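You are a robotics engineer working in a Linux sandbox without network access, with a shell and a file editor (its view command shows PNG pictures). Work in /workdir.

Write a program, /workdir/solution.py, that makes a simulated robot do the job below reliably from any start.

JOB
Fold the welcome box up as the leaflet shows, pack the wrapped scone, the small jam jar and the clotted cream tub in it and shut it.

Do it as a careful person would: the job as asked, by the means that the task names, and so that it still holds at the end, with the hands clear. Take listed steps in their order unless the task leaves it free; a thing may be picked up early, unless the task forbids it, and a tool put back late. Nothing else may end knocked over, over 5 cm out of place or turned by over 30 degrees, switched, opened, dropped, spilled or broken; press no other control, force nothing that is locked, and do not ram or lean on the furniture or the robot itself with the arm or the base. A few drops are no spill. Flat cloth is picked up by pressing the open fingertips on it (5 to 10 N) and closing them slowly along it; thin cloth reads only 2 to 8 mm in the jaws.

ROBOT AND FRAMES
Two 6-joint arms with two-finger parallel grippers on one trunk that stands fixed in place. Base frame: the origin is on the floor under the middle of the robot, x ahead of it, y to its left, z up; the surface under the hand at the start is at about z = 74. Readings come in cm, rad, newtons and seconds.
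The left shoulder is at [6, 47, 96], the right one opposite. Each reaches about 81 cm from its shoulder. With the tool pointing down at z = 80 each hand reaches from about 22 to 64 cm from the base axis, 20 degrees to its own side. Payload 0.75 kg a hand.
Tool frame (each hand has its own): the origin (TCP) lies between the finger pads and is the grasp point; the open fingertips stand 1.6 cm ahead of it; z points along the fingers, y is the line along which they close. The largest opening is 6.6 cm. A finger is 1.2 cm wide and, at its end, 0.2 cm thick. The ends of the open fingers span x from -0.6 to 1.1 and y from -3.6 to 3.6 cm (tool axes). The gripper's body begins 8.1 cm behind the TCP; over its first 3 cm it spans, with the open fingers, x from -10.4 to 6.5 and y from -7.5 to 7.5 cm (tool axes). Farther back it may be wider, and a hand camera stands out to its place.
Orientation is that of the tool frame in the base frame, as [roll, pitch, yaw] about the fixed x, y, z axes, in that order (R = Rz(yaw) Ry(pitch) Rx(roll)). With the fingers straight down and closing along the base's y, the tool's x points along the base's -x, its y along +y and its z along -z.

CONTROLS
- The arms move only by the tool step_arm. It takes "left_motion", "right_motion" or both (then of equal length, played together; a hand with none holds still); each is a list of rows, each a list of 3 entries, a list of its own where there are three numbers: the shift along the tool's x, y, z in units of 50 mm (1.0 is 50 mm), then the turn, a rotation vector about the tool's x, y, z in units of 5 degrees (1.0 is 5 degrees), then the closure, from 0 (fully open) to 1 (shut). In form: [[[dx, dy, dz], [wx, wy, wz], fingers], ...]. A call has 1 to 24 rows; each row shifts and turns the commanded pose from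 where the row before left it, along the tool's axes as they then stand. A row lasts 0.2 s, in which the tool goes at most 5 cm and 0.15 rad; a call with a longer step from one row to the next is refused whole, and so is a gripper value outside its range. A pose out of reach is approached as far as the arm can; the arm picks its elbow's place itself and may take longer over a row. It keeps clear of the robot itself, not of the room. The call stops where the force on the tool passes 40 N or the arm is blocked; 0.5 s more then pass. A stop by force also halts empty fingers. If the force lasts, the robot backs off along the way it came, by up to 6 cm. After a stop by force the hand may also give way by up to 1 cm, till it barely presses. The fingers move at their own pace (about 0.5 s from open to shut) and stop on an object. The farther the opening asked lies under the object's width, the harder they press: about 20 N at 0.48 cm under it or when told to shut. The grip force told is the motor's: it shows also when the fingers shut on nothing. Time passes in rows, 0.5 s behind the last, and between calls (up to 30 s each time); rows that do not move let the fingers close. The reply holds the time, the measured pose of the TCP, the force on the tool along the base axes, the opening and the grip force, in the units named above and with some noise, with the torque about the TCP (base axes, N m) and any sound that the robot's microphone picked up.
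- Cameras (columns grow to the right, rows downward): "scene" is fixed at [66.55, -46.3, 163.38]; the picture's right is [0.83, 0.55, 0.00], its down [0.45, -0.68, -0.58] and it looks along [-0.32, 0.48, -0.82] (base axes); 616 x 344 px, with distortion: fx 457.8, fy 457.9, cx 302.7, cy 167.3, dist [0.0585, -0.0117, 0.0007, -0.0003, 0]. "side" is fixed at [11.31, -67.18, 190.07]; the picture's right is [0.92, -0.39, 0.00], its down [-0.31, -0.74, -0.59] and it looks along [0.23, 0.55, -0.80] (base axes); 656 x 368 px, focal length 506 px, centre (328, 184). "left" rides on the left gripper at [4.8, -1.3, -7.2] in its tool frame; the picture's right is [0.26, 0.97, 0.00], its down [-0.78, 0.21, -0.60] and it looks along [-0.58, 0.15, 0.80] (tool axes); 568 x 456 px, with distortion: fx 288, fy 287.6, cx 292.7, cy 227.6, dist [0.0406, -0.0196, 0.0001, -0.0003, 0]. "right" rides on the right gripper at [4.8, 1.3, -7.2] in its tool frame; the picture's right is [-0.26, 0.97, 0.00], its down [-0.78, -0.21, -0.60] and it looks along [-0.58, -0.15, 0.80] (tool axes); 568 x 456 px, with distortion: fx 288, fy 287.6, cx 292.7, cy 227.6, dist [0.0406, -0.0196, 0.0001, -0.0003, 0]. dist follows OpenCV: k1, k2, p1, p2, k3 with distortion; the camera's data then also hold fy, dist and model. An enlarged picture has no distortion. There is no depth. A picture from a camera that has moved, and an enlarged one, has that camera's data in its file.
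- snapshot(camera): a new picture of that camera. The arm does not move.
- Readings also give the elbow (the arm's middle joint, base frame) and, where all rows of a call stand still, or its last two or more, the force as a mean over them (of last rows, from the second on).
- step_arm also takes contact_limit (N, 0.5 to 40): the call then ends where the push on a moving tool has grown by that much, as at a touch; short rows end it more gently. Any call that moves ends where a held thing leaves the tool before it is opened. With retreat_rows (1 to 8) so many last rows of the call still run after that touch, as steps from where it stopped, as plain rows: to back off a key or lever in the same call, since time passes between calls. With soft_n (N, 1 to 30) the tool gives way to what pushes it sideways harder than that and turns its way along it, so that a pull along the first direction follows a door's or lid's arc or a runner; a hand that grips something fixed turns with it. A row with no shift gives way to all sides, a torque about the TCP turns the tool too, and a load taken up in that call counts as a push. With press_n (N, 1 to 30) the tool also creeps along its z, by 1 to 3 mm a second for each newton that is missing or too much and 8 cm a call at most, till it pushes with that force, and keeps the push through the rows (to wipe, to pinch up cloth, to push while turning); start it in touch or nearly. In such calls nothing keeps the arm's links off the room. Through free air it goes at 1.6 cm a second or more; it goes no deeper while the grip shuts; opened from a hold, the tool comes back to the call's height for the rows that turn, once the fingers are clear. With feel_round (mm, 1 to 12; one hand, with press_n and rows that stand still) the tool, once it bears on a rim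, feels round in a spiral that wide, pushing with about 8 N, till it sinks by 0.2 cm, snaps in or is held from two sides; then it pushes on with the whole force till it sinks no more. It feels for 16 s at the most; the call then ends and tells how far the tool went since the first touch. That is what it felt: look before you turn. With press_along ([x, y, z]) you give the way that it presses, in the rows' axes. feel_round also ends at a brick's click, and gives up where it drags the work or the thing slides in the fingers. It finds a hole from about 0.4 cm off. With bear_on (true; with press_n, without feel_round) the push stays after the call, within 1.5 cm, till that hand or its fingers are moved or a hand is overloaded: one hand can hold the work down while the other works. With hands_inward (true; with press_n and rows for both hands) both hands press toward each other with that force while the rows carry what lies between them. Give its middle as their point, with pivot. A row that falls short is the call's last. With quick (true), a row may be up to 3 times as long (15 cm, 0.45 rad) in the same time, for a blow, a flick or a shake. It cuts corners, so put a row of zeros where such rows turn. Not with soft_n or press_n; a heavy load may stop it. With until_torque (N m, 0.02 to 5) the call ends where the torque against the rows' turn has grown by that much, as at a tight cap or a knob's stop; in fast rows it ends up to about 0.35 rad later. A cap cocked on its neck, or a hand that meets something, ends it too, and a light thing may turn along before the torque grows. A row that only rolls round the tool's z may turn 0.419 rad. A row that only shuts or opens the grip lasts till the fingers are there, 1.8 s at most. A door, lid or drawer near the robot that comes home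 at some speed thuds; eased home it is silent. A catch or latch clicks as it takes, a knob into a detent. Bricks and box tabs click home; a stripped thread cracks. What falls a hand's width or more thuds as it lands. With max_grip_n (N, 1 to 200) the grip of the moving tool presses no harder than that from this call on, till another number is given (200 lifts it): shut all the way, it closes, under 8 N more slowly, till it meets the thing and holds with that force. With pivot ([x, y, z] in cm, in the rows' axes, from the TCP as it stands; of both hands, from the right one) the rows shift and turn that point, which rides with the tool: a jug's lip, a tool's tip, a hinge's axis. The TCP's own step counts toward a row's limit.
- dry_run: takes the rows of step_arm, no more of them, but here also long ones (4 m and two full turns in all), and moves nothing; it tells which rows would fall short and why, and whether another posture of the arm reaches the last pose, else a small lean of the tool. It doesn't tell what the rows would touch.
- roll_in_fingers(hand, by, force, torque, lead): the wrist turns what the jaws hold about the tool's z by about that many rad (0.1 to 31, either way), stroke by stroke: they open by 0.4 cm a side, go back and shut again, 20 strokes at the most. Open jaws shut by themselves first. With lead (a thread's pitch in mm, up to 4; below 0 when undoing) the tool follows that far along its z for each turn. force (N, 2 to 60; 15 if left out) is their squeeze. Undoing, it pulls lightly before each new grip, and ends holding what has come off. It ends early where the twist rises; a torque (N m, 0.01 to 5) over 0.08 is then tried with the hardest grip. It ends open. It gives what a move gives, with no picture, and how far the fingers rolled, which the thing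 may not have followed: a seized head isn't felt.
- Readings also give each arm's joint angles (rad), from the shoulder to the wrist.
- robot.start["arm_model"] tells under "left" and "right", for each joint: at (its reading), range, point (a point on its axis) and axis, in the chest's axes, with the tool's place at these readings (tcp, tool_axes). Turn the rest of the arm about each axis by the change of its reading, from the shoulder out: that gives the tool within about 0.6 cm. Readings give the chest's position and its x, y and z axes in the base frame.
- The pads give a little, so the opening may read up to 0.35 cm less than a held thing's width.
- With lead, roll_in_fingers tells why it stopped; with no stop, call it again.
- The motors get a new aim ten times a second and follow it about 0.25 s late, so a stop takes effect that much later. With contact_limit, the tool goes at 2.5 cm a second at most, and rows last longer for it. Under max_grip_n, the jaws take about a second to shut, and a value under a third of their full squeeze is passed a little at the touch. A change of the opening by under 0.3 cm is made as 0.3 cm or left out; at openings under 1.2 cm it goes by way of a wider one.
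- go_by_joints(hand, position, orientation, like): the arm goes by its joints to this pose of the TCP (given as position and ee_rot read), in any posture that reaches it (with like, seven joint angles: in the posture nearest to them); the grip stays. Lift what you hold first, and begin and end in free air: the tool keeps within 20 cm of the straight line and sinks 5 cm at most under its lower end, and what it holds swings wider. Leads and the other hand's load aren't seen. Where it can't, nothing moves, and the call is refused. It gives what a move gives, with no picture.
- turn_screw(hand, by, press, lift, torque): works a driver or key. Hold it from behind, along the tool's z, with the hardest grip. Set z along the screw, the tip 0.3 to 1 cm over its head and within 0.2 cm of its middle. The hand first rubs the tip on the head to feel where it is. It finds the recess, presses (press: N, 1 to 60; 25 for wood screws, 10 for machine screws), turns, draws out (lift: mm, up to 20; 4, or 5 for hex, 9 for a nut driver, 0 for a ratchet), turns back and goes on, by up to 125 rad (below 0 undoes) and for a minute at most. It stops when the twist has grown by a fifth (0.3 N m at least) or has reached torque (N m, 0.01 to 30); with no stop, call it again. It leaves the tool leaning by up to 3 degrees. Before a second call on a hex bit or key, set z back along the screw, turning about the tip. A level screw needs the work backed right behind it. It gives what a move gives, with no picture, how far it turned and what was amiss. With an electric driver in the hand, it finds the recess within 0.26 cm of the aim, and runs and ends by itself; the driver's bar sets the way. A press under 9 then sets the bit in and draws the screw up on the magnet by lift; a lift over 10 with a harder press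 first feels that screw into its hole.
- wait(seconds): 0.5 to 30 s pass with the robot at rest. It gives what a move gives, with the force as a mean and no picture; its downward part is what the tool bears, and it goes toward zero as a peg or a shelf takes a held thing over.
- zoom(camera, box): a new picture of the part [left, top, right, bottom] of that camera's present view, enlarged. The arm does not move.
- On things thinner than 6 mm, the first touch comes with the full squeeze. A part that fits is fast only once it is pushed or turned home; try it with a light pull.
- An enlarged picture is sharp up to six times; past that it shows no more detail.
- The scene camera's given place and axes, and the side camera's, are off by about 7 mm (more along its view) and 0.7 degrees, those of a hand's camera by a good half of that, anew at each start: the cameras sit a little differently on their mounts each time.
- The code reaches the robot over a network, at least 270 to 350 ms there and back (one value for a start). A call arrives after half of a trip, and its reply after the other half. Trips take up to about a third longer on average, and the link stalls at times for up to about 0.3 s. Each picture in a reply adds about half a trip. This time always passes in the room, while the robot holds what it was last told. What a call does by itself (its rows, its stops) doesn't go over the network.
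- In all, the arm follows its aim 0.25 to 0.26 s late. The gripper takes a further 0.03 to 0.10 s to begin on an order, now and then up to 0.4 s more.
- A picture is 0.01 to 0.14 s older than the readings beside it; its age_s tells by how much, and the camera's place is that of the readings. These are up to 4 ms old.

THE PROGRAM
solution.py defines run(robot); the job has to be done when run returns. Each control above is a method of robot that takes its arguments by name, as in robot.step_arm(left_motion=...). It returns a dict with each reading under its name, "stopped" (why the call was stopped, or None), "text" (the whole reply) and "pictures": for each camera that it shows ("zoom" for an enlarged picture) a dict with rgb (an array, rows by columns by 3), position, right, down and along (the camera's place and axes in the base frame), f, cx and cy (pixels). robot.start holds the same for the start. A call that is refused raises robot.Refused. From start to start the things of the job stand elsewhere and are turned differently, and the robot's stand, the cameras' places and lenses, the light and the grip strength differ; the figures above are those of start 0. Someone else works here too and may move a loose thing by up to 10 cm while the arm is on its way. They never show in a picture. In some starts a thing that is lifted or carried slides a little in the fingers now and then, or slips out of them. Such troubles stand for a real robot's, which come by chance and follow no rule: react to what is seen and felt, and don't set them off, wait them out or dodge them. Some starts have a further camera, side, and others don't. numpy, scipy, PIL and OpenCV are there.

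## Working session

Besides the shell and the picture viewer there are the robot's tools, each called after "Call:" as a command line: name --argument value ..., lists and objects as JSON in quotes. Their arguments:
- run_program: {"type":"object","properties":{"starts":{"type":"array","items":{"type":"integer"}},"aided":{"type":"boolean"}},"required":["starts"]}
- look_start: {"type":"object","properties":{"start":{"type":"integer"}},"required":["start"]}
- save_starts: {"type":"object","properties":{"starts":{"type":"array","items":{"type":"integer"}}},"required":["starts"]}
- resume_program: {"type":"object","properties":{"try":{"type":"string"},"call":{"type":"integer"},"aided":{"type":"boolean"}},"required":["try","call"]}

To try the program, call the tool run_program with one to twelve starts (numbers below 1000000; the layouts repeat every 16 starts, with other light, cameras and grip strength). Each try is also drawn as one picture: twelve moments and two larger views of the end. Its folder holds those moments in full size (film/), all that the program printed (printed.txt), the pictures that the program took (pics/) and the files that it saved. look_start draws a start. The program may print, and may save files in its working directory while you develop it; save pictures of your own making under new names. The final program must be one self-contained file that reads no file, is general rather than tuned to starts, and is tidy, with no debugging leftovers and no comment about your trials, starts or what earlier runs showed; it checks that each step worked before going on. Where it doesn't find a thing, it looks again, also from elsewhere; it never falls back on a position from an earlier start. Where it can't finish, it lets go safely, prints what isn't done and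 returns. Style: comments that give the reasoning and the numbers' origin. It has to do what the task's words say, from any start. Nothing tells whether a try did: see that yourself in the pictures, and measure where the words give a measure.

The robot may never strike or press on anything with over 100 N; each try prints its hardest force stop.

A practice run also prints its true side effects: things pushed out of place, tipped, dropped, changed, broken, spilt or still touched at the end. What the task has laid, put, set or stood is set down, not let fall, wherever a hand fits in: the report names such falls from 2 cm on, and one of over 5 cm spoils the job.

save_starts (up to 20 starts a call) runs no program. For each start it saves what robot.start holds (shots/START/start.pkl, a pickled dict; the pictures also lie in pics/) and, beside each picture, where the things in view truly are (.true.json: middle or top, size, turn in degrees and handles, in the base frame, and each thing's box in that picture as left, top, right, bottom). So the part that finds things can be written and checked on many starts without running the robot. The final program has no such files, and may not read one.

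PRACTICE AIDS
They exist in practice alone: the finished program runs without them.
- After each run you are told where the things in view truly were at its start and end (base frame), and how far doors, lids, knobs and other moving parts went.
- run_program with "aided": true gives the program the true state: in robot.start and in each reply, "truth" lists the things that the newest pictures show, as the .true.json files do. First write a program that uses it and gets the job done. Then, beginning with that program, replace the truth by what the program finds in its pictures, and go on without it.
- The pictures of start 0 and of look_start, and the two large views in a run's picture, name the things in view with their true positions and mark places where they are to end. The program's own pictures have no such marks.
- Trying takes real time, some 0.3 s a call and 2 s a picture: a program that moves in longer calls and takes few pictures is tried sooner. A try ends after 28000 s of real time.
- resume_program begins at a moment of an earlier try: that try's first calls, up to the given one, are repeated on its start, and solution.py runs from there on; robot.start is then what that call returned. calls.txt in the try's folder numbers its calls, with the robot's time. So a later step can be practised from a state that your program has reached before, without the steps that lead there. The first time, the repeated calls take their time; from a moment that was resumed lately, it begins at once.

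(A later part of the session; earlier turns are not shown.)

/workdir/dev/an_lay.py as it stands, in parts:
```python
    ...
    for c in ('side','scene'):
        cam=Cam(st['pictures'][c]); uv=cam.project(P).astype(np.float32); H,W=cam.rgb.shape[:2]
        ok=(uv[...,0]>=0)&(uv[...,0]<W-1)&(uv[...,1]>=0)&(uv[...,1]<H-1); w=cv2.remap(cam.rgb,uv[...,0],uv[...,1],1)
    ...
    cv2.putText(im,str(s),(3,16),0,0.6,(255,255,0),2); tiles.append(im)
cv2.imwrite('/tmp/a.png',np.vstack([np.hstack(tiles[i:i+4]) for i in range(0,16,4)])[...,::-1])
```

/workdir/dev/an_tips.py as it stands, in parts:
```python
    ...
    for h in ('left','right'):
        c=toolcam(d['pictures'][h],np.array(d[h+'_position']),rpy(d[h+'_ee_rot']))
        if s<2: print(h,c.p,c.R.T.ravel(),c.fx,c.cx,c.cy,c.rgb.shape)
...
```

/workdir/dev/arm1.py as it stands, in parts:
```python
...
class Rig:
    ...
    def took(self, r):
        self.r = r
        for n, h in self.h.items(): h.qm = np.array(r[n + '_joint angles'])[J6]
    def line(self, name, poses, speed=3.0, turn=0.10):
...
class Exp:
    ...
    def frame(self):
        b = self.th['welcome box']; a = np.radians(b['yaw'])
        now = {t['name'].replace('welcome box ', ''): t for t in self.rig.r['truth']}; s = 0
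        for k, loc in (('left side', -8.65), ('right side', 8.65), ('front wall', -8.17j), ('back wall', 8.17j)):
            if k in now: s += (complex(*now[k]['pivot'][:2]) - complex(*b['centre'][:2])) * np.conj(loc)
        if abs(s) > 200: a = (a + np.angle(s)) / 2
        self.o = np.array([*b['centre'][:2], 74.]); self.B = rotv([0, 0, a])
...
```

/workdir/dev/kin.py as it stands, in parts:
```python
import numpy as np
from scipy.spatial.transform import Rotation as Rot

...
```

```bash
mkdir -p /workdir/src; cd /workdir; cat > src/p1_geom.py <<'E'
import cv2
import numpy as np
from scipy import ndimage
from scipy.optimize import least_squares
from scipy.spatial.transform import Rotation

TABLE = 74.0
UP = np.array([0.0, 0.0, 1.0])


class Trouble(Exception):
    """A step did not work, and trying it again did not help."""


# ---------------------------------------------------------------- geometry

def unit(v):
    v = np.asarray(v, float)
    return v / np.linalg.norm(v)


def cross(a, b):
    return np.array([a[1] * b[2] - a[2] * b[1], a[2] * b[0] - a[0] * b[2], a[0] * b[1] - a[1] * b[0]])


def about(axis, angle):
    """The rotation by angle (rad) about a unit axis."""
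    x, y, z = axis
    c, s = np.cos(angle), np.sin(angle)
    k = 1 - c
    return np.array([[c + k * x * x, k * x * y - s * z, k * x * z + s * y],
                     [k * x * y + s * z, c + k * y * y, k * y * z - s * x],
                     [k * x * z - s * y, k * y * z + s * x, c + k * z * z]])


def from_vector(w):
    angle = np.linalg.norm(w)
    return about(np.asarray(w) / angle, angle) if angle > 1e-12 else np.eye(3)


def to_vector(R):
    return Rotation.from_matrix(R).as_rotvec()


def nearest_rotation(M):
    u, _, vt = np.linalg.svd(np.asarray(M, float))
    return u @ vt


def sind(a):
    return np.sin(np.radians(a))


def cosd(a):
    return np.cos(np.radians(a))


def tool_axes(heading, lean_x=0.0, lean_y=0.0):
    """Tool axes for fingers pointing down, with the big camera sticking out toward heading and
    the gripper's body leant toward +x and +y (all in degrees)."""
    return (about((0, 1, 0), np.radians(lean_x)) @ about((1, 0, 0), -np.radians(lean_y))
            @ about(UP, np.radians(heading)) @ np.diag([-1.0, 1.0, -1.0]))


class Chain:
    """One arm's kinematics. The third of the seven joints told is a dummy that never turns."""

    USED = [0, 1, 3, 4, 5, 6]

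    def __init__(self, model, chest):
        self.q0 = np.array(model["at"])[self.USED]
        self.limits = np.array(model["range"])[self.USED]
        self.points = np.array(model["point"])[self.USED] + chest
        self.axes = np.array([unit(model["axis"][j]) for j in self.USED])
        self.p0 = np.array(model["tcp"]) + chest
        self.R0 = nearest_rotation(np.array(model["tool_axes"]).T)

    def links(self, q):
        """The tool's place and axes, and each joint's point and axis."""
        R, t = np.eye(3), np.zeros(3)
        points, axes = np.empty((6, 3)), np.empty((6, 3))
        for j in range(6):
            points[j], axes[j] = R @ self.points[j] + t, R @ self.axes[j]
            R = R @ about(self.axes[j], q[j] - self.q0[j])
            t = points[j] - R @ self.points[j]
        return R @ self.p0 + t, R @ self.R0, points, axes

    def pose(self, q):
        return self.links(q)[:2]

    def solve(self, p, R, q):
        """Damped Newton steps from q; gives the joint angles and what is left of the error (cm)."""
        q = np.array(q, float)
        for _ in range(60):
            at, axes_at, points, axes = self.links(q)
            # A radian counts as 20 cm, the length of the hand.
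            error = np.r_[p - at, 20 * to_vector(R @ axes_at.T)]
            if np.linalg.norm(error) < 2e-3:
                break
            J = np.vstack([np.cross(axes, at - points).T, 20 * axes.T])
            step = np.linalg.solve(J.T @ J + 0.2 * np.eye(6), J.T @ error)
            q = np.clip(q + step * min(1, 0.4 / (np.abs(step).max() + 1e-9)), *self.limits.T)
        return q, np.linalg.norm(error)
E
cat > src/p2_arm.py <<'E'


# ---------------------------------------------------------------- arms

OPEN = 6.6
# The middle of the fingers' ends in the tool frame, and a fingertip's thickness.
TIP = np.array([0.3, 0.0, 1.65])
TIP_THICK = 0.18
# The joints' stiffness (N cm / rad), and the lag (rad) by which they trail their aim against friction.
STIFFNESS = np.array([6500.0, 10500.0, 18000.0, 1500.0, 4500.0, 1200.0])
FRICTION = np.array([0.0025, 0.017, 0.0077, 0.0025, 0.0033, 0.0025])


class Way:
    """A waypoint: the tool's pose, the opening (cm) and the force (N) to push with."""

    def __init__(self, p, R, width, push=(0, 0, 0), shut=False):
        self.p, self.R, self.width, self.shut = np.array(p, float), R, width, shut
        self.push = np.array(push, float)

    def moved(self, by):
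        return Way(self.p + by, self.R, self.width, shut=self.shut)

    def back(self, by):
        return self.moved(-by * self.R[:, 2])


class Arm:
    """One arm: where it is wanted, and the aim that its soft joints need to get there."""

    def __init__(self, name, start):
        self.name = name
        self.side = 1 if name == "left" else -1
        self.chain = Chain(start["arm_model"][name], np.round(start["chest position"]))
        self.zero = np.zeros(6)           # true joint angles less their readings
        self.q = self.chain.q0.copy()     # the readings wanted
        self.read = self.q.copy()
        self.width, self.closure, self.push = OPEN, 0.0, np.zeros(3)
        self.aim = self.chain.pose(self.q)
        self.loaded = self.q.copy()
        self.sense = np.zeros(6)          # the way each joint last went, -1 to 1
        self.trim = np.zeros((2, 6))      # learnt corrections, for going down and for going up

    def pose(self, q=None):
        return self.chain.pose((self.read if q is None else q) + self.zero)

    def tip(self):
        p, R = self.pose()
        return p + R @ TIP

    def way(self):
        return Way(*self.pose(self.q), self.width, self.push, self.closure == 1 and self.width > 0)

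    def solve(self, way, q):
        q, error = self.chain.solve(way.p, way.R, q + self.zero)
        return q - self.zero, error

    def posture(self, way):
        """Joint angles for a pose with the wrist bent the usual way, or None if out of reach."""
        to = way.p - 20 * way.R[:, 2] - self.chain.points[1]
        waist = np.arctan2(-self.side * to[1], to[0])
        for roll in (0.0, 2.0, -2.0):
            seed = np.array([waist * np.sign(self.chain.q0[0]), 0.5, 1.2, 0.0, 1.3, roll])
            q, error = self.solve(way, seed)
            if error < 0.05 and q[4] > 0:
                return q
        return None

    def row(self, q, closure, push):
        """The step_arm row that brings the joints to q while the fingertips push with that force."""
        p, R, points, axes = self.chain.links(q)
        loaded = q + np.cross(axes, p + R @ TIP - points) @ push / STIFFNESS
        self.sense = np.clip(self.sense + (loaded - self.loaded) / 0.0005, -1, 1)
        # The motors make up for most of the arm's weight. What is left bends each joint in
        # proportion to the weight's lever (cm), which also adds to the shoulder's friction.
        hand = p - 14 * R[:, 2]
        lever = [cross(at - points[j], UP) @ axes[j]
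                 for j, at in ((1, hand), (1, points[2]), (2, hand), (5, hand - 9 * R[:, 0]))]
        sag = 1e-3 * np.array([0, 0.24 * lever[0] + 0.2 * lever[1], 0.12 * lever[2], 0, 0, 0.4 * lever[3]])
        friction = FRICTION + np.array([0, 3e-4 * (abs(lever[0]) - 40), 0, 0, 0, 0])
        trim = np.where(self.sense > 0, self.trim[1], self.trim[0])
        p, R = self.chain.pose(loaded + sag + self.sense * friction + trim)
        p0, R0 = self.aim
        shift, turn = R0.T @ (p - p0), to_vector(R0.T @ R)
        shift *= min(1, 4.95 / (np.linalg.norm(shift) + 1e-9))
        turn *= min(1, 0.148 / (np.linalg.norm(turn) + 1e-9))
        self.aim = (p0 + R0 @ shift, R0 @ from_vector(turn))
        self.q, self.loaded, self.closure, self.push = q, loaded, closure, push
        return [(shift / 5).tolist(), np.degrees(turn / 5).tolist(), float(np.clip(closure, 0, 1))]

    def line(self, ways, speed=3.5):
        """Steps (q, closure, push) along straight lines through the waypoints; speed in cm a row."""
        steps, q, last, closure = [], self.q, self.way(), self.closure
        for way in ways:
            turn = to_vector(last.R.T @ way.R)
            goal = 1.0 if way.shut else 1 - way.width / OPEN
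            count = int(np.ceil(max(np.linalg.norm(way.p - last.p) / speed,
                                    np.linalg.norm(turn) / min(0.12, 0.04 + 0.05 * speed),
                                    np.linalg.norm(way.push - last.push) / 4, abs(goal - closure) / 0.35, 1e-3)))
            for f in np.arange(1, count + 1) / count:
                q, error = self.solve(Way(last.p + f * (way.p - last.p), last.R @ from_vector(f * turn), 0), q)
                if error > 0.15:
                    raise Trouble(f"the {self.name} hand cannot reach {np.round(way.p).tolist()}")
                steps.append((q, closure + f * (goal - closure), last.push + f * (way.push - last.push)))
            last, closure = way, goal
        self.width = last.width
        return steps

    def swing(self, way):
        """Steps to a waypoint with all joints turning evenly, for long moves through free air."""
        q = self.posture(way)
        if q is None:
            raise Trouble(f"the {self.name} hand cannot reach {np.round(way.p).tolist()}")
        poses = [self.chain.pose(self.q + f * (q - self.q)) for f in np.linspace(0, 1, 9)]
        count = int(np.ceil(8 * max(max(np.linalg.norm(b[0] - a[0]) / 4.0,
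                                        np.linalg.norm(to_vector(a[1].T @ b[1])) / 0.135)
                                    for a, b in zip(poses, poses[1:])) + 1e-3))
        goal = 1.0 if way.shut else 1 - way.width / OPEN
        self.width = way.width
        return [(self.q + f * (q - self.q), self.closure + f * (goal - self.closure), np.zeros(3))
                for f in np.arange(1, count + 1) / count]


class Stopped(Exception):
    """The robot ended a move early."""


class Rig:
    """Both arms."""

    def __init__(self, robot):
        self.robot, self.reply = robot, robot.start
        self.left, self.right = Arm("left", robot.start), Arm("right", robot.start)
        self.arms = (self.left, self.right)

    def took(self, reply):
        self.reply = reply
        for arm in self.arms:
            arm.read = np.array(reply[arm.name + "_joint angles"])[Chain.USED]
        return reply

    def opening(self, arm):
        return self.reply[arm.name + "_width"]

    def measured(self, arm):
        """The tool's pose as the robot reads it."""
        return (np.array(self.reply[arm.name + "_position"]),
                Rotation.from_euler("xyz", self.reply[arm.name + "_ee_rot"]).as_matrix())

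    def anchor(self, arm):
        """Rows only tell changes, so give the arm a known aim: the pose that it is at."""
        p, R = self.measured(arm)
        self.took(self.robot.go_by_joints(hand=arm.name, position=p.tolist(),
                                          orientation=self.reply[arm.name + "_ee_rot"],
                                          like=self.reply[arm.name + "_joint angles"]))
        self.restart(arm, (p, R))

    @staticmethod
    def restart(arm, aim):
        arm.aim, arm.q, arm.loaded = aim, arm.read.copy(), arm.read.copy()
        arm.push, arm.sense = np.zeros(3), np.zeros(6)

    def play(self, paths, **options):
        """Plays {arm: steps} together; the shorter path waits at its end."""
        count = max(map(len, paths.values()))
        for first in range(0, count, 24):
            rows = {arm.name + "_motion": [arm.row(*steps[min(k, len(steps) - 1)])
                                           for k in range(first, min(count, first + 24))]
                    for arm, steps in paths.items()}
            reply = self.took(self.robot.step_arm(**rows, **options))
            short = [key for key in reply if "out of reach" in key]
            if reply["stopped"]:
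                # After a stop the robot aims at where it is.
                for arm in self.arms:
                    self.restart(arm, self.measured(arm))
                raise Stopped(reply["stopped"])
            if short:
                for arm in paths:
                    self.anchor(arm)
                raise Stopped(f"{short[0]}: {reply[short[0]]}")

    def move(self, arm, *ways, speed=3.5, **options):
        self.play({arm: arm.line(ways, speed)}, **options)

    def swing(self, goals):
        self.play({arm: arm.swing(way) for arm, way in goals.items()})

    def rest(self, seconds):
        self.took(self.robot.wait(seconds=seconds))

    def settle(self, arm, tolerance=0.06):
        """In free air: corrects the aim of each joint till the readings are as wanted."""
        for _ in range(4):
            if np.linalg.norm(arm.pose(arm.q)[0] - arm.pose()[0]) < tolerance:
                return
            error = arm.q - arm.read
            error[np.abs(error) < 0.0008] = 0
            arm.trim[(arm.sense > 0).astype(int), np.arange(6)] += np.clip(error, -0.008, 0.008)
            arm.sense = np.where(error != 0, np.sign(error), arm.sense)
            self.play({arm: [(arm.q, arm.closure, arm.push)]})

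    def squeeze(self, arm, newtons):
        """Shuts the fingers on something with this force and gives their opening."""
        self.play({arm: [(arm.q, 1.0, arm.push)] * 6}, max_grip_n=newtons)
        arm.width = self.opening(arm)
        return arm.width
E
cat > src/p3_box.py <<'E'


# ---------------------------------------------------------------- the box

# The box's frame stands on the table under the middle of its base: x across the box, away from
# the robot, y toward the lid. Outlines are those of the flat blank, in cm.
BOARD = 0.3
AXIS_Z = 0.14
SIDE_X, WALL_Y, EAR_Y, WING_X = 8.65, 8.17, 7.82, 8.19
TOP_Y, INNER_Y, END_Y, LID_Y, FLAP_Y = 13.47, 14.14, 19.12, 13.47, 28.8
SIDE_HEIGHT, WALL_HEIGHT, WING_WIDTH, FLAP_WIDTH = 5.13, 5.3, 4.38, 4.3


def mirrored(half):
    return half + [(-x, y) for x, y in half[::-1]]


def make_panels():
    """name: (parent, outline, a point of the crease, the direction from the crease into the panel)"""
    panels = {
        "base": (None, mirrored([(SIDE_X, -WALL_Y), (SIDE_X, WALL_Y)]), None, None),
        "front": ("base", mirrored([(8.66, -TOP_Y), (8.66, -WALL_Y)]), (0, -WALL_Y), (0, -1)),
        "top": ("front", mirrored([(8.28, -INNER_Y), (8.28, -TOP_Y)]), (0, -TOP_Y), (0, -1)),
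        "inner": ("top", mirrored([(7.95, -END_Y), (8.25, -INNER_Y)]), (0, -INNER_Y), (0, -1)),
        "back": ("base", mirrored([(8.55, WALL_Y), (8.55, LID_Y)]), (0, WALL_Y), (0, 1)),
        "lid": ("back", mirrored([(WING_X, LID_Y), (WING_X, FLAP_Y)]), (0, LID_Y), (0, 1)),
        "flap": ("lid", mirrored([(7.68, FLAP_Y), (6.5, 33.1)]), (0, FLAP_Y), (0, 1)),
    }
    wing = [(WING_X, 14.0), (8.95, 14.2), (9.86, 14.77), (10.79, 15.78), (11.69, 17.17), (12.56, 18.9),
            (12.56, 26.25), (WING_X, 27.95)]
    side = [(SIDE_X, -EAR_Y), (13.78, -EAR_Y), (13.78, EAR_Y), (SIDE_X, EAR_Y)]
    ear = [(8.9, EAR_Y), (13.59, EAR_Y), (13.59, 11.71), (12.56, 13.73), (8.9, 13.73)]
    for s, name in ((-1, "near"), (1, "far")):
        panels[name + " side"] = ("base", [(s * x, y) for x, y in side[::s]], (s * SIDE_X, 0), (s, 0))
        panels[name + " wing"] = ("lid", [(s * x, y) for x, y in wing[::s]], (s * WING_X, 0), (s, 0))
        for e, end in ((-1, "front"), (1, "back")):
            panels[f"{name} {end} ear"] = (name + " side", [(s * x, e * y) for x, y in ear[::s * e]],
                                           (0, e * EAR_Y), (0, e))
    return panels


PANELS = make_panels()
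NEAR_FAR = {-1: "near", 1: "far"}
FRONT_BACK = {-1: "front", 1: "back"}


class Box:
    """Where the box stands and how far each crease is folded (degrees)."""

    def __init__(self, x, y, yaw, folds=None):
        self.origin, self.yaw = np.array([x, y, TABLE]), yaw
        self.axes = about(UP, np.radians(yaw))
        self.folds = dict.fromkeys(PANELS, 0.0) | (folds or {})

    def but(self, **folds):
        return Box(*self.origin[:2], self.yaw, self.folds | folds)

    def point(self, at):
        return self.origin + np.asarray(at, float) @ self.axes.T

    def local(self, p):
        return (np.asarray(p, float) - self.origin) @ self.axes

    def placing(self, name):
        """(R, t) that carry the panel from the flat blank to its place in the box's frame."""
        parent, _, crease, out = PANELS[name]
        if parent is None:
            return np.eye(3), np.zeros(3)
        R, t = self.placing(parent)
        turn, pivot = about((out[1], -out[0], 0), np.radians(self.folds[name])), np.array([*crease, AXIS_Z])
        return R @ turn, t + R @ (pivot - turn @ pivot)

    def on(self, name, flat):
        """Points given on the flat blank, in the box's frame."""
        R, t = self.placing(name)
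        return np.asarray(flat, float) @ R.T + t

    def way(self, at, axes, width, finger=0, push=(0, 0, 0), shut=False):
        """A waypoint in the box's frame. At `at` is the middle of the fingertips or, with finger
        +1 or -1, the inner edge of the fingertip on that side of the tool's y."""
        R = self.axes @ axes
        p = self.point(at) - R @ (TIP + (0, finger * width / 2, 0))
        return Way(p, R, width, self.axes @ np.array(push, float), shut)
E
cat > dev/lsim.py <<'E'
"""my own rough model of the scene, for designing the motions"""
import mujoco, pickle, numpy as np, cv2, collections
def hull_pts(x0,x1,y0,y1,z0,z1): return [(x,y,z) for x in(x0,x1) for y in(y0,y1) for z in(z0,z1)]
FINGER=[(x,y,1.65) for x in(-.2,.8) for y in(0,.18)]+[(x,y,-3.7) for x in(-2.0,2.6) for y in(.37,2.6)]+[(x,y,-7.5) for x in(-2.5,3.1) for y in(.6,2.6)]
PARTS=dict(rail=hull_pts(-2,2.15,-7.5,7.5,-10,-7.6),body=hull_pts(-3.7,3.1,-2.2,2.2,-21,-8.1),d405=hull_pts(-11.2,-6.9,-2.2,2.2,-14,-9.3)+hull_pts(-3,-2.9,-2,2,-14,-11),cam=hull_pts(2,6.4,-2.3,2.3,-9.2,-7))
def V(P): return ' '.join('%.6f'%(c/100) for p in P for c in p)
def v3(p,s=100): return ' '.join('%.7f'%(c/s) for c in p)
class Refused(Exception): pass
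class Sim:
    def __init__(s,G,box,items=(),seed=0,mu=0.8,mub=0.5,k=0.3,keep=0.623,err=0.0,leaflet=54,latch=True):
        s.G=G; s.Refused=Refused; rng=s.rng=np.random.default_rng(seed); s.keep=keep; s.latch=latch
        st=pickle.load(open('/workdir/shots/5/start.pkl','rb')); s.start={k:v for k,v in st.items() if k!='pictures'}
        s.arms={n:G['Arm'](n,s.start) for n in('left','right')}
        A=[];B=[];act=[];eq=[];ex=[];s.verts={}
        def mesh(name,P,attr=''):
            A.append(f'<mesh name="{name}" vertex="{V(P)}"/>'); s.verts[name]=np.array(P,float); return f'<geom name="{name}" type="mesh" mesh="{name}" {attr}/>'
        s.zero={}
        for n,a in s.arms.items():
            c=a.chain; x=''; s.zero[n]=rng.normal(0,1,6)*np.array([.002,.002,.002,.003,.003,.004])*err
            for j in range(6):
                kp=G['STIFFNESS'][j]/100
                x+=f'<body name="{n}{j}" gravcomp="1"><inertial pos="{v3(c.points[min(j+1,5)])}" mass="0.15" diaginertia=".001 .001 .001"/><joint name="{n}{j}" pos="{v3(c.points[j])}" axis="{v3(c.axes[j],1)}" ref="{c.q0[j]}" damping="{kp*.07}" armature="{kp*.002}" frictionloss="{kp*G["FRICTION"][j]*(1+.07*err*rng.normal())}" solimpfriction=".999 .999 .001" solreffriction=".004 1"/>'
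                act.append(f'<position name="{n}{j}" joint="{n}{j}" kp="{kp}"/>')
            from scipy.spatial.transform import Rotation as Ro
            q=Ro.from_matrix(c.R0).as_quat()[[3,0,1,2]]; at=f'contype="2" conaffinity="7" mass="0.005" friction="{mu} .005 .0005" condim="4" priority="1"'
            x+=f'<body name="{n}tool" gravcomp="1" pos="{v3(c.p0)}" quat="{v3(q,1)}">'+''.join(mesh(f'{n} {k}',P,at) for k,P in PARTS.items())
            for f in(1,-1):
                x+=f'<body gravcomp="1"><joint name="{n}f{f}" type="slide" axis="0 {f} 0" range="0 .033" armature=".3" damping="40"/>'+mesh(f'{n} finger{f}',[(a_,f*b,c_) for a_,b,c_ in FINGER],at.replace('0.005','0.03',1))
                x+=''.join(f'<geom name="{n} tip{f} {i}" type="sphere" size=".0007" pos="{v3((a_,f*.06,c_))}" {at}/>' for i,(a_,c_) in enumerate(((-.14,1.57),(.74,1.57),(.3,1.1))))+'</body>'
            x+='</body>'*7; B.append(x)
            eq.append(f'<joint joint1="{n}f1" joint2="{n}f-1" solref=".004 1" solimp=".99 .99 .001"/>')
            act.append(f'<position name="{n}g" joint="{n}f1" kp="16000" forcerange="-40 40"/>')
        s.k={}
        def panel(name):
            par,out,cr,d=G['PANELS'][name]; P=np.array(out,float); L=1
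            if par:
                t=np.array([d[1],-d[0]]); dist=(P-cr)@np.array(d); near=P[dist<.01]@t; L=np.ptp(near)
                if 'side' in name: P[dist<.01]+=np.array(d)*.15
            area=abs(cv2.contourArea(P.astype(np.float32))); x=f'<body name="{name}"'
            if par:
                s.k[name]=kk=k*L/15.6
                x+=f'><joint name="{name}" pos="{v3((*cr,G["AXIS_Z"]))}" axis="{d[1]} {-d[0]} 0" stiffness="{kk}" damping="{kk*.01}" armature="3e-5" frictionloss="{kk*.02}" range="-1.5 {2.5 if "side" in name else 3.0}" solimpfriction=".99 .99 .001"/>'
            else: x+=f' pos="{v3((*box[:2],74.011))}" euler="0 0 {np.radians(box[2])}"><freejoint name="base"/>'
            x+=mesh(name,[(a,b,z) for a,b in P for z in(-.01,.29)],f'mass="{area*4.5e-5}" contype="4" conaffinity="7" friction="{mub} .002 .0001"')
            return x+''.join(panel(c) for c in G['PANELS'] if G['PANELS'][c][0]==name)+'</body>'
        B.append(panel('base'))
        for a,b in [('front','inner')]+[(f'{n} {e} ear',w) for n in('near','far') for e in('front','back') for w in()]: ex.append(f'<exclude body1="{a}" body2="{b}"/>')
        for nm,(x,y,r,h,m) in dict(items).items():
            B.append(f'<body name="{nm}" pos="{v3((x,y,74+h/2))}"><freejoint/><geom name="{nm}" type="cylinder" size="{r/100} {h/200}" mass="{m}" contype="4" conaffinity="7" friction=".6"/></body>')
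            s.verts[nm]=np.array([(r*np.cos(a),r*np.sin(a),z) for a in np.arange(12)*np.pi/6 for z in(-h/2,h/2)])
        W=mesh('platform',hull_pts(-10,16.5,-60,60,80,83.3),'contype="1" conaffinity="6"')+mesh('chest',hull_pts(-10,10,-15,15,83.3,110),'contype="1" conaffinity="6"')+mesh('leaflet',[(leaflet,y,74) for y in(-8,45)]+[(leaflet+9.5,y,100.5) for y in(-8,45)]+[(leaflet+19,y,74) for y in(-8,45)],'contype="1" conaffinity="6"')
        xml=f'''<mujoco><compiler angle="radian" inertiafromgeom="auto" boundmass="1e-5" boundinertia="1e-9"/><option timestep="0.002" integrator="implicitfast" cone="elliptic" impratio="10" noslip_iterations="2"><flag multiccd="enable"/></option>
<default><geom solref=".004 1" solimp=".98 .99 .001"/></default><asset>{"".join(A)}</asset><worldbody><geom name="table" type="plane" size="2 2 .1" pos="0 0 .74" contype="1" conaffinity="6" friction=".5"/>{W}{"".join(B)}</worldbody>
<contact>{"".join(ex)}</contact><equality>{"".join(eq)}<joint name="l1" joint1="front" polycoef="1.5708 0 0 0 0" active="false"/><joint name="l2" joint1="top" polycoef="1.5708 0 0 0 0" active="false"/><joint name="l3" joint1="inner" polycoef="1.5708 0 0 0 0" active="false"/></equality><actuator>{"".join(act)}</actuator></mujoco>'''
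        m=s.m=mujoco.MjModel.from_xml_string(xml); d=s.d=mujoco.MjData(m)
        for g in range(m.ngeom):
            nm=m.geom(g).name
            if nm.startswith('left'): m.geom_contype[g]=2; m.geom_conaffinity[g]=5|8
            if nm.startswith('right'): m.geom_contype[g]=8; m.geom_conaffinity[g]=5|2
            if m.geom_contype[g] in(1,4): m.geom_conaffinity[g]|=8
        for b in range(m.nbody):
            gs=[g for g in range(m.ngeom) if m.geom_bodyid[g]==b]
            if gs: m.body_contype[b]=np.bitwise_or.reduce(m.geom_contype[gs]); m.body_conaffinity[b]=np.bitwise_or.reduce(m.geom_conaffinity[gs])
        s.qa={n:np.array([m.joint(f'{n}{j}').qposadr[0] for j in range(6)]) for n in s.arms}
        s.ca={n:np.array([m.actuator(f'{n}{j}').id for j in range(6)]) for n in s.arms}
        s.cr=list(s.k); s.cq=np.array([m.joint(c).qposadr[0] for c in s.cr])
        s.cmd={n:a.chain.pose(a.q) for n,a in s.arms.items()}; s.qc={n:a.q.copy() for n,a in s.arms.items()}; s.g={n:0. for n in s.arms}; s.gl={n:.033 for n in s.arms}
        for n in s.arms:
            d.qpos[s.qa[n]]=s.qc[n]+s.zero[n]; d.ctrl[s.ca[n]]=s.qc[n]+s.zero[n]
            for f in(1,-1): d.joint(f'{n}f{f}').qpos[0]=.033
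        s.label='start'; s.hits=collections.defaultdict(dict); s.gaps=collections.defaultdict(dict); s.frames=[]; s.film=False; s.clicked=False; s.sound=[]; s.minj4={}
        s.names=[m.geom(g).name for g in range(m.ngeom)]
        s.hard=[g for g,n in enumerate(s.names) if n.split()[-1] in PARTS]; s.rest=[g for g,n in enumerate(s.names) if ' tip' not in n]
        s.run(0.1)
    def sag(s,n,q):
        p,R,points,axes=s.arms[n].chain.links(q); hand=p-14*R[:,2]; cr=s.G['cross']
        lever=[cr(at-points[j],[0,0,1])@axes[j] for j,at in((1,hand),(1,points[2]),(2,hand),(5,hand-9*R[:,0]))]
        kp=s.G['STIFFNESS'][1]/100; s.m.dof_frictionloss[s.m.joint(n+'1').dofadr[0]]=kp*(.017+3e-4*(abs(lever[0])-40))
        return 1e-3*np.array([0,.24*lever[0]+.2*lever[1],.12*lever[2],0,0,.4*lever[3]])
    def run(s,T,to=None):
        m,d=s.m,s.d; N=max(1,int(round(T/.02))); c0={n:d.ctrl[s.ca[n]].copy() for n in s.arms}
        c1={n:s.qc[n]+s.zero[n]-s.sag(n,s.qc[n]) for n in s.arms}; f6=np.zeros(6)
        for i in range(N):
            for n in s.arms:
                d.ctrl[s.ca[n]]=c0[n]+(c1[n]-c0[n])*min(1,(i+1)/10)
                want=.033*(1-s.g[n])-(.003 if s.g[n]>.999 else 0); s.gl[n]+=np.clip(want-s.gl[n],-.0014,.0014); d.actuator(n+'g').ctrl[0]=s.gl[n]
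            mujoco.mj_step(m,d,10); s.creep(.02)
            if i%3==2:
                for j in range(d.ncon):
                    a,b=s.names[d.contact[j].geom1],s.names[d.contact[j].geom2]
                    if a.startswith(('left','right')) or b.startswith(('left','right')):
                        mujoco.mj_contactForce(m,d,j,f6); key=' | '.join(sorted(' '.join(x.split()[:2]).replace('tip','finger') if x.startswith(('left','right')) else x for x in(a,b)))
                        h=s.hits[s.label]; h[key]=max(h.get(key,0),f6[0])
        if s.film is not False:
            gp=s.gaps[s.label]
            for a in s.hard:
                for b in s.rest:
                    if s.names[a].split()[0]==s.names[b].split()[0]: continue
                    if s.names[b]!='table' and np.linalg.norm(d.geom_xpos[a]-d.geom_xpos[b])>m.geom_rbound[a]+m.geom_rbound[b]+.02: continue
                    x=100*mujoco.mj_geomDistance(m,d,a,b,.02,None)
                    if x<1.99 and x!=0: key=' | '.join(sorted((s.names[a],s.names[b]))); gp[key]=min(gp.get(key,9),x)
            for n in s.arms: s.minj4[s.label]=min(s.minj4.get(s.label,9),s.qc[n][4])
            s.frames.append((s.label,d.time,d.xpos.copy(),d.xmat.copy()))
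    def creep(s,dt):
        m,d=s.m,s.d; a=d.qpos[s.cq]; r=m.qpos_spring[s.cq]; want=s.keep*a-np.radians(5.5)
        m.qpos_spring[s.cq]=np.where(want>r,r+(want-r)*min(1,dt/1.8),r)
        if s.latch and not s.clicked:
            f=s.folds()
            if f['front']>78 and f['top']+f['inner']>176: s.clicked=True; d.eq_active[-3:]=1; s.sound.append('a click')
    def folds(s): return dict(zip(s.cr,np.degrees(s.d.qpos[s.cq])))
    def box(s):
        b=s.d.body('base'); R=b.xmat.reshape(3,3); return s.G['Box'](*b.xpos[:2]*100,np.degrees(np.arctan2(R[1,0],R[0,0])),s.folds())
    def reply(s,**kw):
        r=dict(stopped=None,time_s=s.d.time,text='',**kw)
        for n,a in s.arms.items():
            q=s.d.qpos[s.qa[n]]-s.zero[n]; p,R=a.chain.pose(q)
            r[n+'_joint angles']=np.round(np.insert(q,2,0),3).tolist(); r[n+'_position']=p.round(2).tolist(); r[n+'_ee_rot']=s.G['Rotation'].from_matrix(R).as_euler('xyz').round(3).tolist()
            r[n+'_width']=round(200*s.d.joint(n+'f1').qpos[0],2); r[n+'_grip_force']=abs(s.d.actuator(n+'g').force[0])/2
        if s.sound: r['sound']=', '.join(s.sound); s.sound=[]
        return r
    def step_arm(s,left_motion=None,right_motion=None,max_grip_n=None):
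        rows={n:v for n,v in(('left',left_motion),('right',right_motion)) if v}
        if max_grip_n:
            for n in rows: s.m.actuator(n+'g').forcerange[0]=-2*min(20,max_grip_n)
        for k in range(len(next(iter(rows.values())))):
            for n,v in rows.items():
                dp,dw,g=v[k]; p,R=s.cmd[n]; s.cmd[n]=(p+R@np.array(dp)*5,R@s.G['from_vector'](np.radians(dw)*5)); s.g[n]=g
                s.qc[n],e=s.arms[n].chain.solve(*s.cmd[n],s.qc[n])
                if e>.3: print('SIM out of reach',n,s.label,e)
            s.run(.2)
        s.run(.4); s.creep(.45); return s.reply()
    def wait(s,seconds):
        for _ in range(5): s.creep(seconds/5-.1); s.run(.1)
        return s.reply()
    def go_by_joints(s,hand,position,orientation,like):
        s.cmd[hand]=(np.array(position),s.G['Rotation'].from_euler('xyz',orientation).as_matrix()); s.qc[hand]=s.arms[hand].chain.solve(*s.cmd[hand],s.qc[hand])[0]; s.run(.3); return s.reply()
    def report(s,gap=1.5):
        for l in s.gaps or s.hits:
            print(' ',l+':',', '.join('%s %.0fN'%kv for kv in s.hits[l].items() if kv[1]>.05),'|| GAPS',', '.join('%s %.1f'%kv for kv in s.gaps[l].items() if kv[1]<gap),'j4 %.2f'%s.minj4[l] if s.minj4.get(l,9)<.45 else '')
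    def draw(s,fr,az,el,centre,scale=7,size=(300,260)):
        from scipy.spatial import ConvexHull
        im=np.full((size[1],size[0],3),(60,80,110),np.uint8); zb=np.full(im.shape[:2],1e9,np.float32)
        f=-np.array([np.cos(np.radians(el))*np.cos(np.radians(az)),np.cos(np.radians(el))*np.sin(np.radians(az)),np.sin(np.radians(el))]); r=np.cross(f,[0,0,1]); r/=np.linalg.norm(r); C=np.array([r,np.cross(f,r),f])
        if not hasattr(s,'hull'): s.hull={n:ConvexHull(P) for n,P in s.verts.items()}
        yy,xx=np.mgrid[:size[1],:size[0]].astype(np.float32)
        for n,P in s.verts.items():
            if n in('platform','chest','leaflet'): continue
            b=s.m.geom(n).bodyid[0]; R=fr[3][b].reshape(3,3); Q=(P@R.T+fr[2][b]*100-centre)@C.T*scale+[size[0]/2,size[1]*.6,0]
            col=np.array((200,120,90) if n.startswith('left') else (90,170,90) if n.startswith('right') else (120,170,250) if 'ear' in n or 'wing' in n or n in('flap','inner') else (190,225,240))
            for tri,e in zip(s.hull[n].simplices,s.hull[n].equations):
                nn=C@R@e[:3]
                if nn[2]>-1e-3: continue
                mk=np.zeros(im.shape[:2],np.uint8); cv2.fillConvexPoly(mk,np.round(Q[tri,:2]*16).astype(np.int32),1,shift=4)
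                z=np.clip((nn@Q[tri[0]]-nn[0]*xx-nn[1]*yy)/nn[2],Q[tri,2].min(),Q[tri,2].max()); k=(mk>0)&(z<zb); zb[k]=z[k]; im[k]=col*(.55+.45*abs(nn@[.35,-.6,-.72]))
        cv2.putText(im,'%s %.1f'%fr[:2],(2,12),0,.42,(255,255,255),1); return im
    def sheet(s,label,views=((-60,25),),n=8,t=(0,1),cols=4,centre=None,scale=7):
        F=[f for f in s.frames if f[0].startswith(label)]; F=[F[int(i)] for i in np.linspace(t[0]*(len(F)-1),t[1]*(len(F)-1),n)]; bid=s.m.body('base').id
        T=[s.draw(f,*v,F[0][2][bid]*100+(centre if centre is not None else 0),scale) for v in views for f in F]
        cv2.imwrite('/tmp/a.png',np.vstack([np.hstack(T[i:i+cols]) for i in range(0,len(T),cols)]))
E
```

```text
(no output)
```

```bash
cd /workdir; ls; ls src dev; cat src/p1_geom.py
```

```text
__pycache__
dev
pics
runs
shots
solution.py
src
start0
dev:
an_calib.py
an_calib2.py
an_fric.py
an_joint.py
an_lay.py
an_margin.py
an_out.py
an_outline.py
an_tips.py
an_tips2.py
an_top.py
arm0.py
arm1.py
blank_mosaic.npy
cam.py
kin.py
lsim.py
mk.sh
mont.py

src:
p1_geom.py
p2_arm.py
p3_box.py
import cv2
import numpy as np
from scipy import ndimage
from scipy.optimize import least_squares
from scipy.spatial.transform import Rotation

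TABLE = 74.0
UP = np.array([0.0, 0.0, 1.0])


class Trouble(Exception):
    """A step did not work, and trying it again did not help."""


# ---------------------------------------------------------------- geometry

def unit(v):
    v = np.asarray(v, float)
    return v / np.linalg.norm(v)


def cross(a, b):
    return np.array([a[1] * b[2] - a[2] * b[1], a[2] * b[0] - a[0] * b[2], a[0] * b[1] - a[1] * b[0]])


def about(axis, angle):
    """The rotation by angle (rad) about a unit axis."""
    x, y, z = axis
    c, s = np.cos(angle), np.sin(angle)
    k = 1 - c
    return np.array([[c + k * x * x, k * x * y - s * z, k * x * z + s * y],
                     [k * x * y + s * z, c + k * y * y, k * y * z - s * x],
                     [k * x * z - s * y, k * y * z + s * x, c + k * z * z]])


def from_vector(w):
    angle = np.linalg.norm(w)
    return about(np.asarray(w) / angle, angle) if angle > 1e-12 else np.eye(3)


def to_vector(R):
    return Rotation.from_matrix(R).as_rotvec()


def nearest_rotation(M):
    u, _, vt = np.linalg.svd(np.asarray(M, float))
    return u @ vt


def sind(a):
    return np.sin(np.radians(a))


def cosd(a):
    return np.cos(np.radians(a))


def tool_axes(heading, lean_x=0.0, lean_y=0.0):
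    """Tool axes for fingers pointing down, with the big camera sticking out toward heading and
    the gripper's body leant toward +x and +y (all in degrees)."""
    return (about((0, 1, 0), np.radians(lean_x)) @ about((1, 0, 0), -np.radians(lean_y))
            @ about(UP, np.radians(heading)) @ np.diag([-1.0, 1.0, -1.0]))


class Chain:
    """One arm's kinematics. The third of the seven joints told is a dummy that never turns."""

    USED = [0, 1, 3, 4, 5, 6]

    def __init__(self, model, chest):
        self.q0 = np.array(model["at"])[self.USED]
        self.limits = np.array(model["range"])[self.USED]
        self.points = np.array(model["point"])[self.USED] + chest
        self.axes = np.array([unit(model["axis"][j]) for j in self.USED])
        self.p0 = np.array(model["tcp"]) + chest
        self.R0 = nearest_rotation(np.array(model["tool_axes"]).T)

    def links(self, q):
        """The tool's place and axes, and each joint's point and axis."""
        R, t = np.eye(3), np.zeros(3)
        points, axes = np.empty((6, 3)), np.empty((6, 3))
        for j in range(6):
            points[j], axes[j] = R @ self.points[j] + t, R @ self.axes[j]
            R = R @ about(self.axes[j], q[j] - self.q0[j])
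            t = points[j] - R @ self.points[j]
        return R @ self.p0 + t, R @ self.R0, points, axes

    def pose(self, q):
        return self.links(q)[:2]

    def solve(self, p, R, q):
        """Damped Newton steps from q; gives the joint angles and what is left of the error (cm)."""
        q = np.array(q, float)
        for _ in range(60):
            at, axes_at, points, axes = self.links(q)
            # A radian counts as 20 cm, the length of the hand.
            error = np.r_[p - at, 20 * to_vector(R @ axes_at.T)]
            if np.linalg.norm(error) < 2e-3:
                break
            J = np.vstack([np.cross(axes, at - points).T, 20 * axes.T])
            step = np.linalg.solve(J.T @ J + 0.2 * np.eye(6), J.T @ error)
            q = np.clip(q + step * min(1, 0.4 / (np.abs(step).max() + 1e-9)), *self.limits.T)
        return q, np.linalg.norm(error)
```

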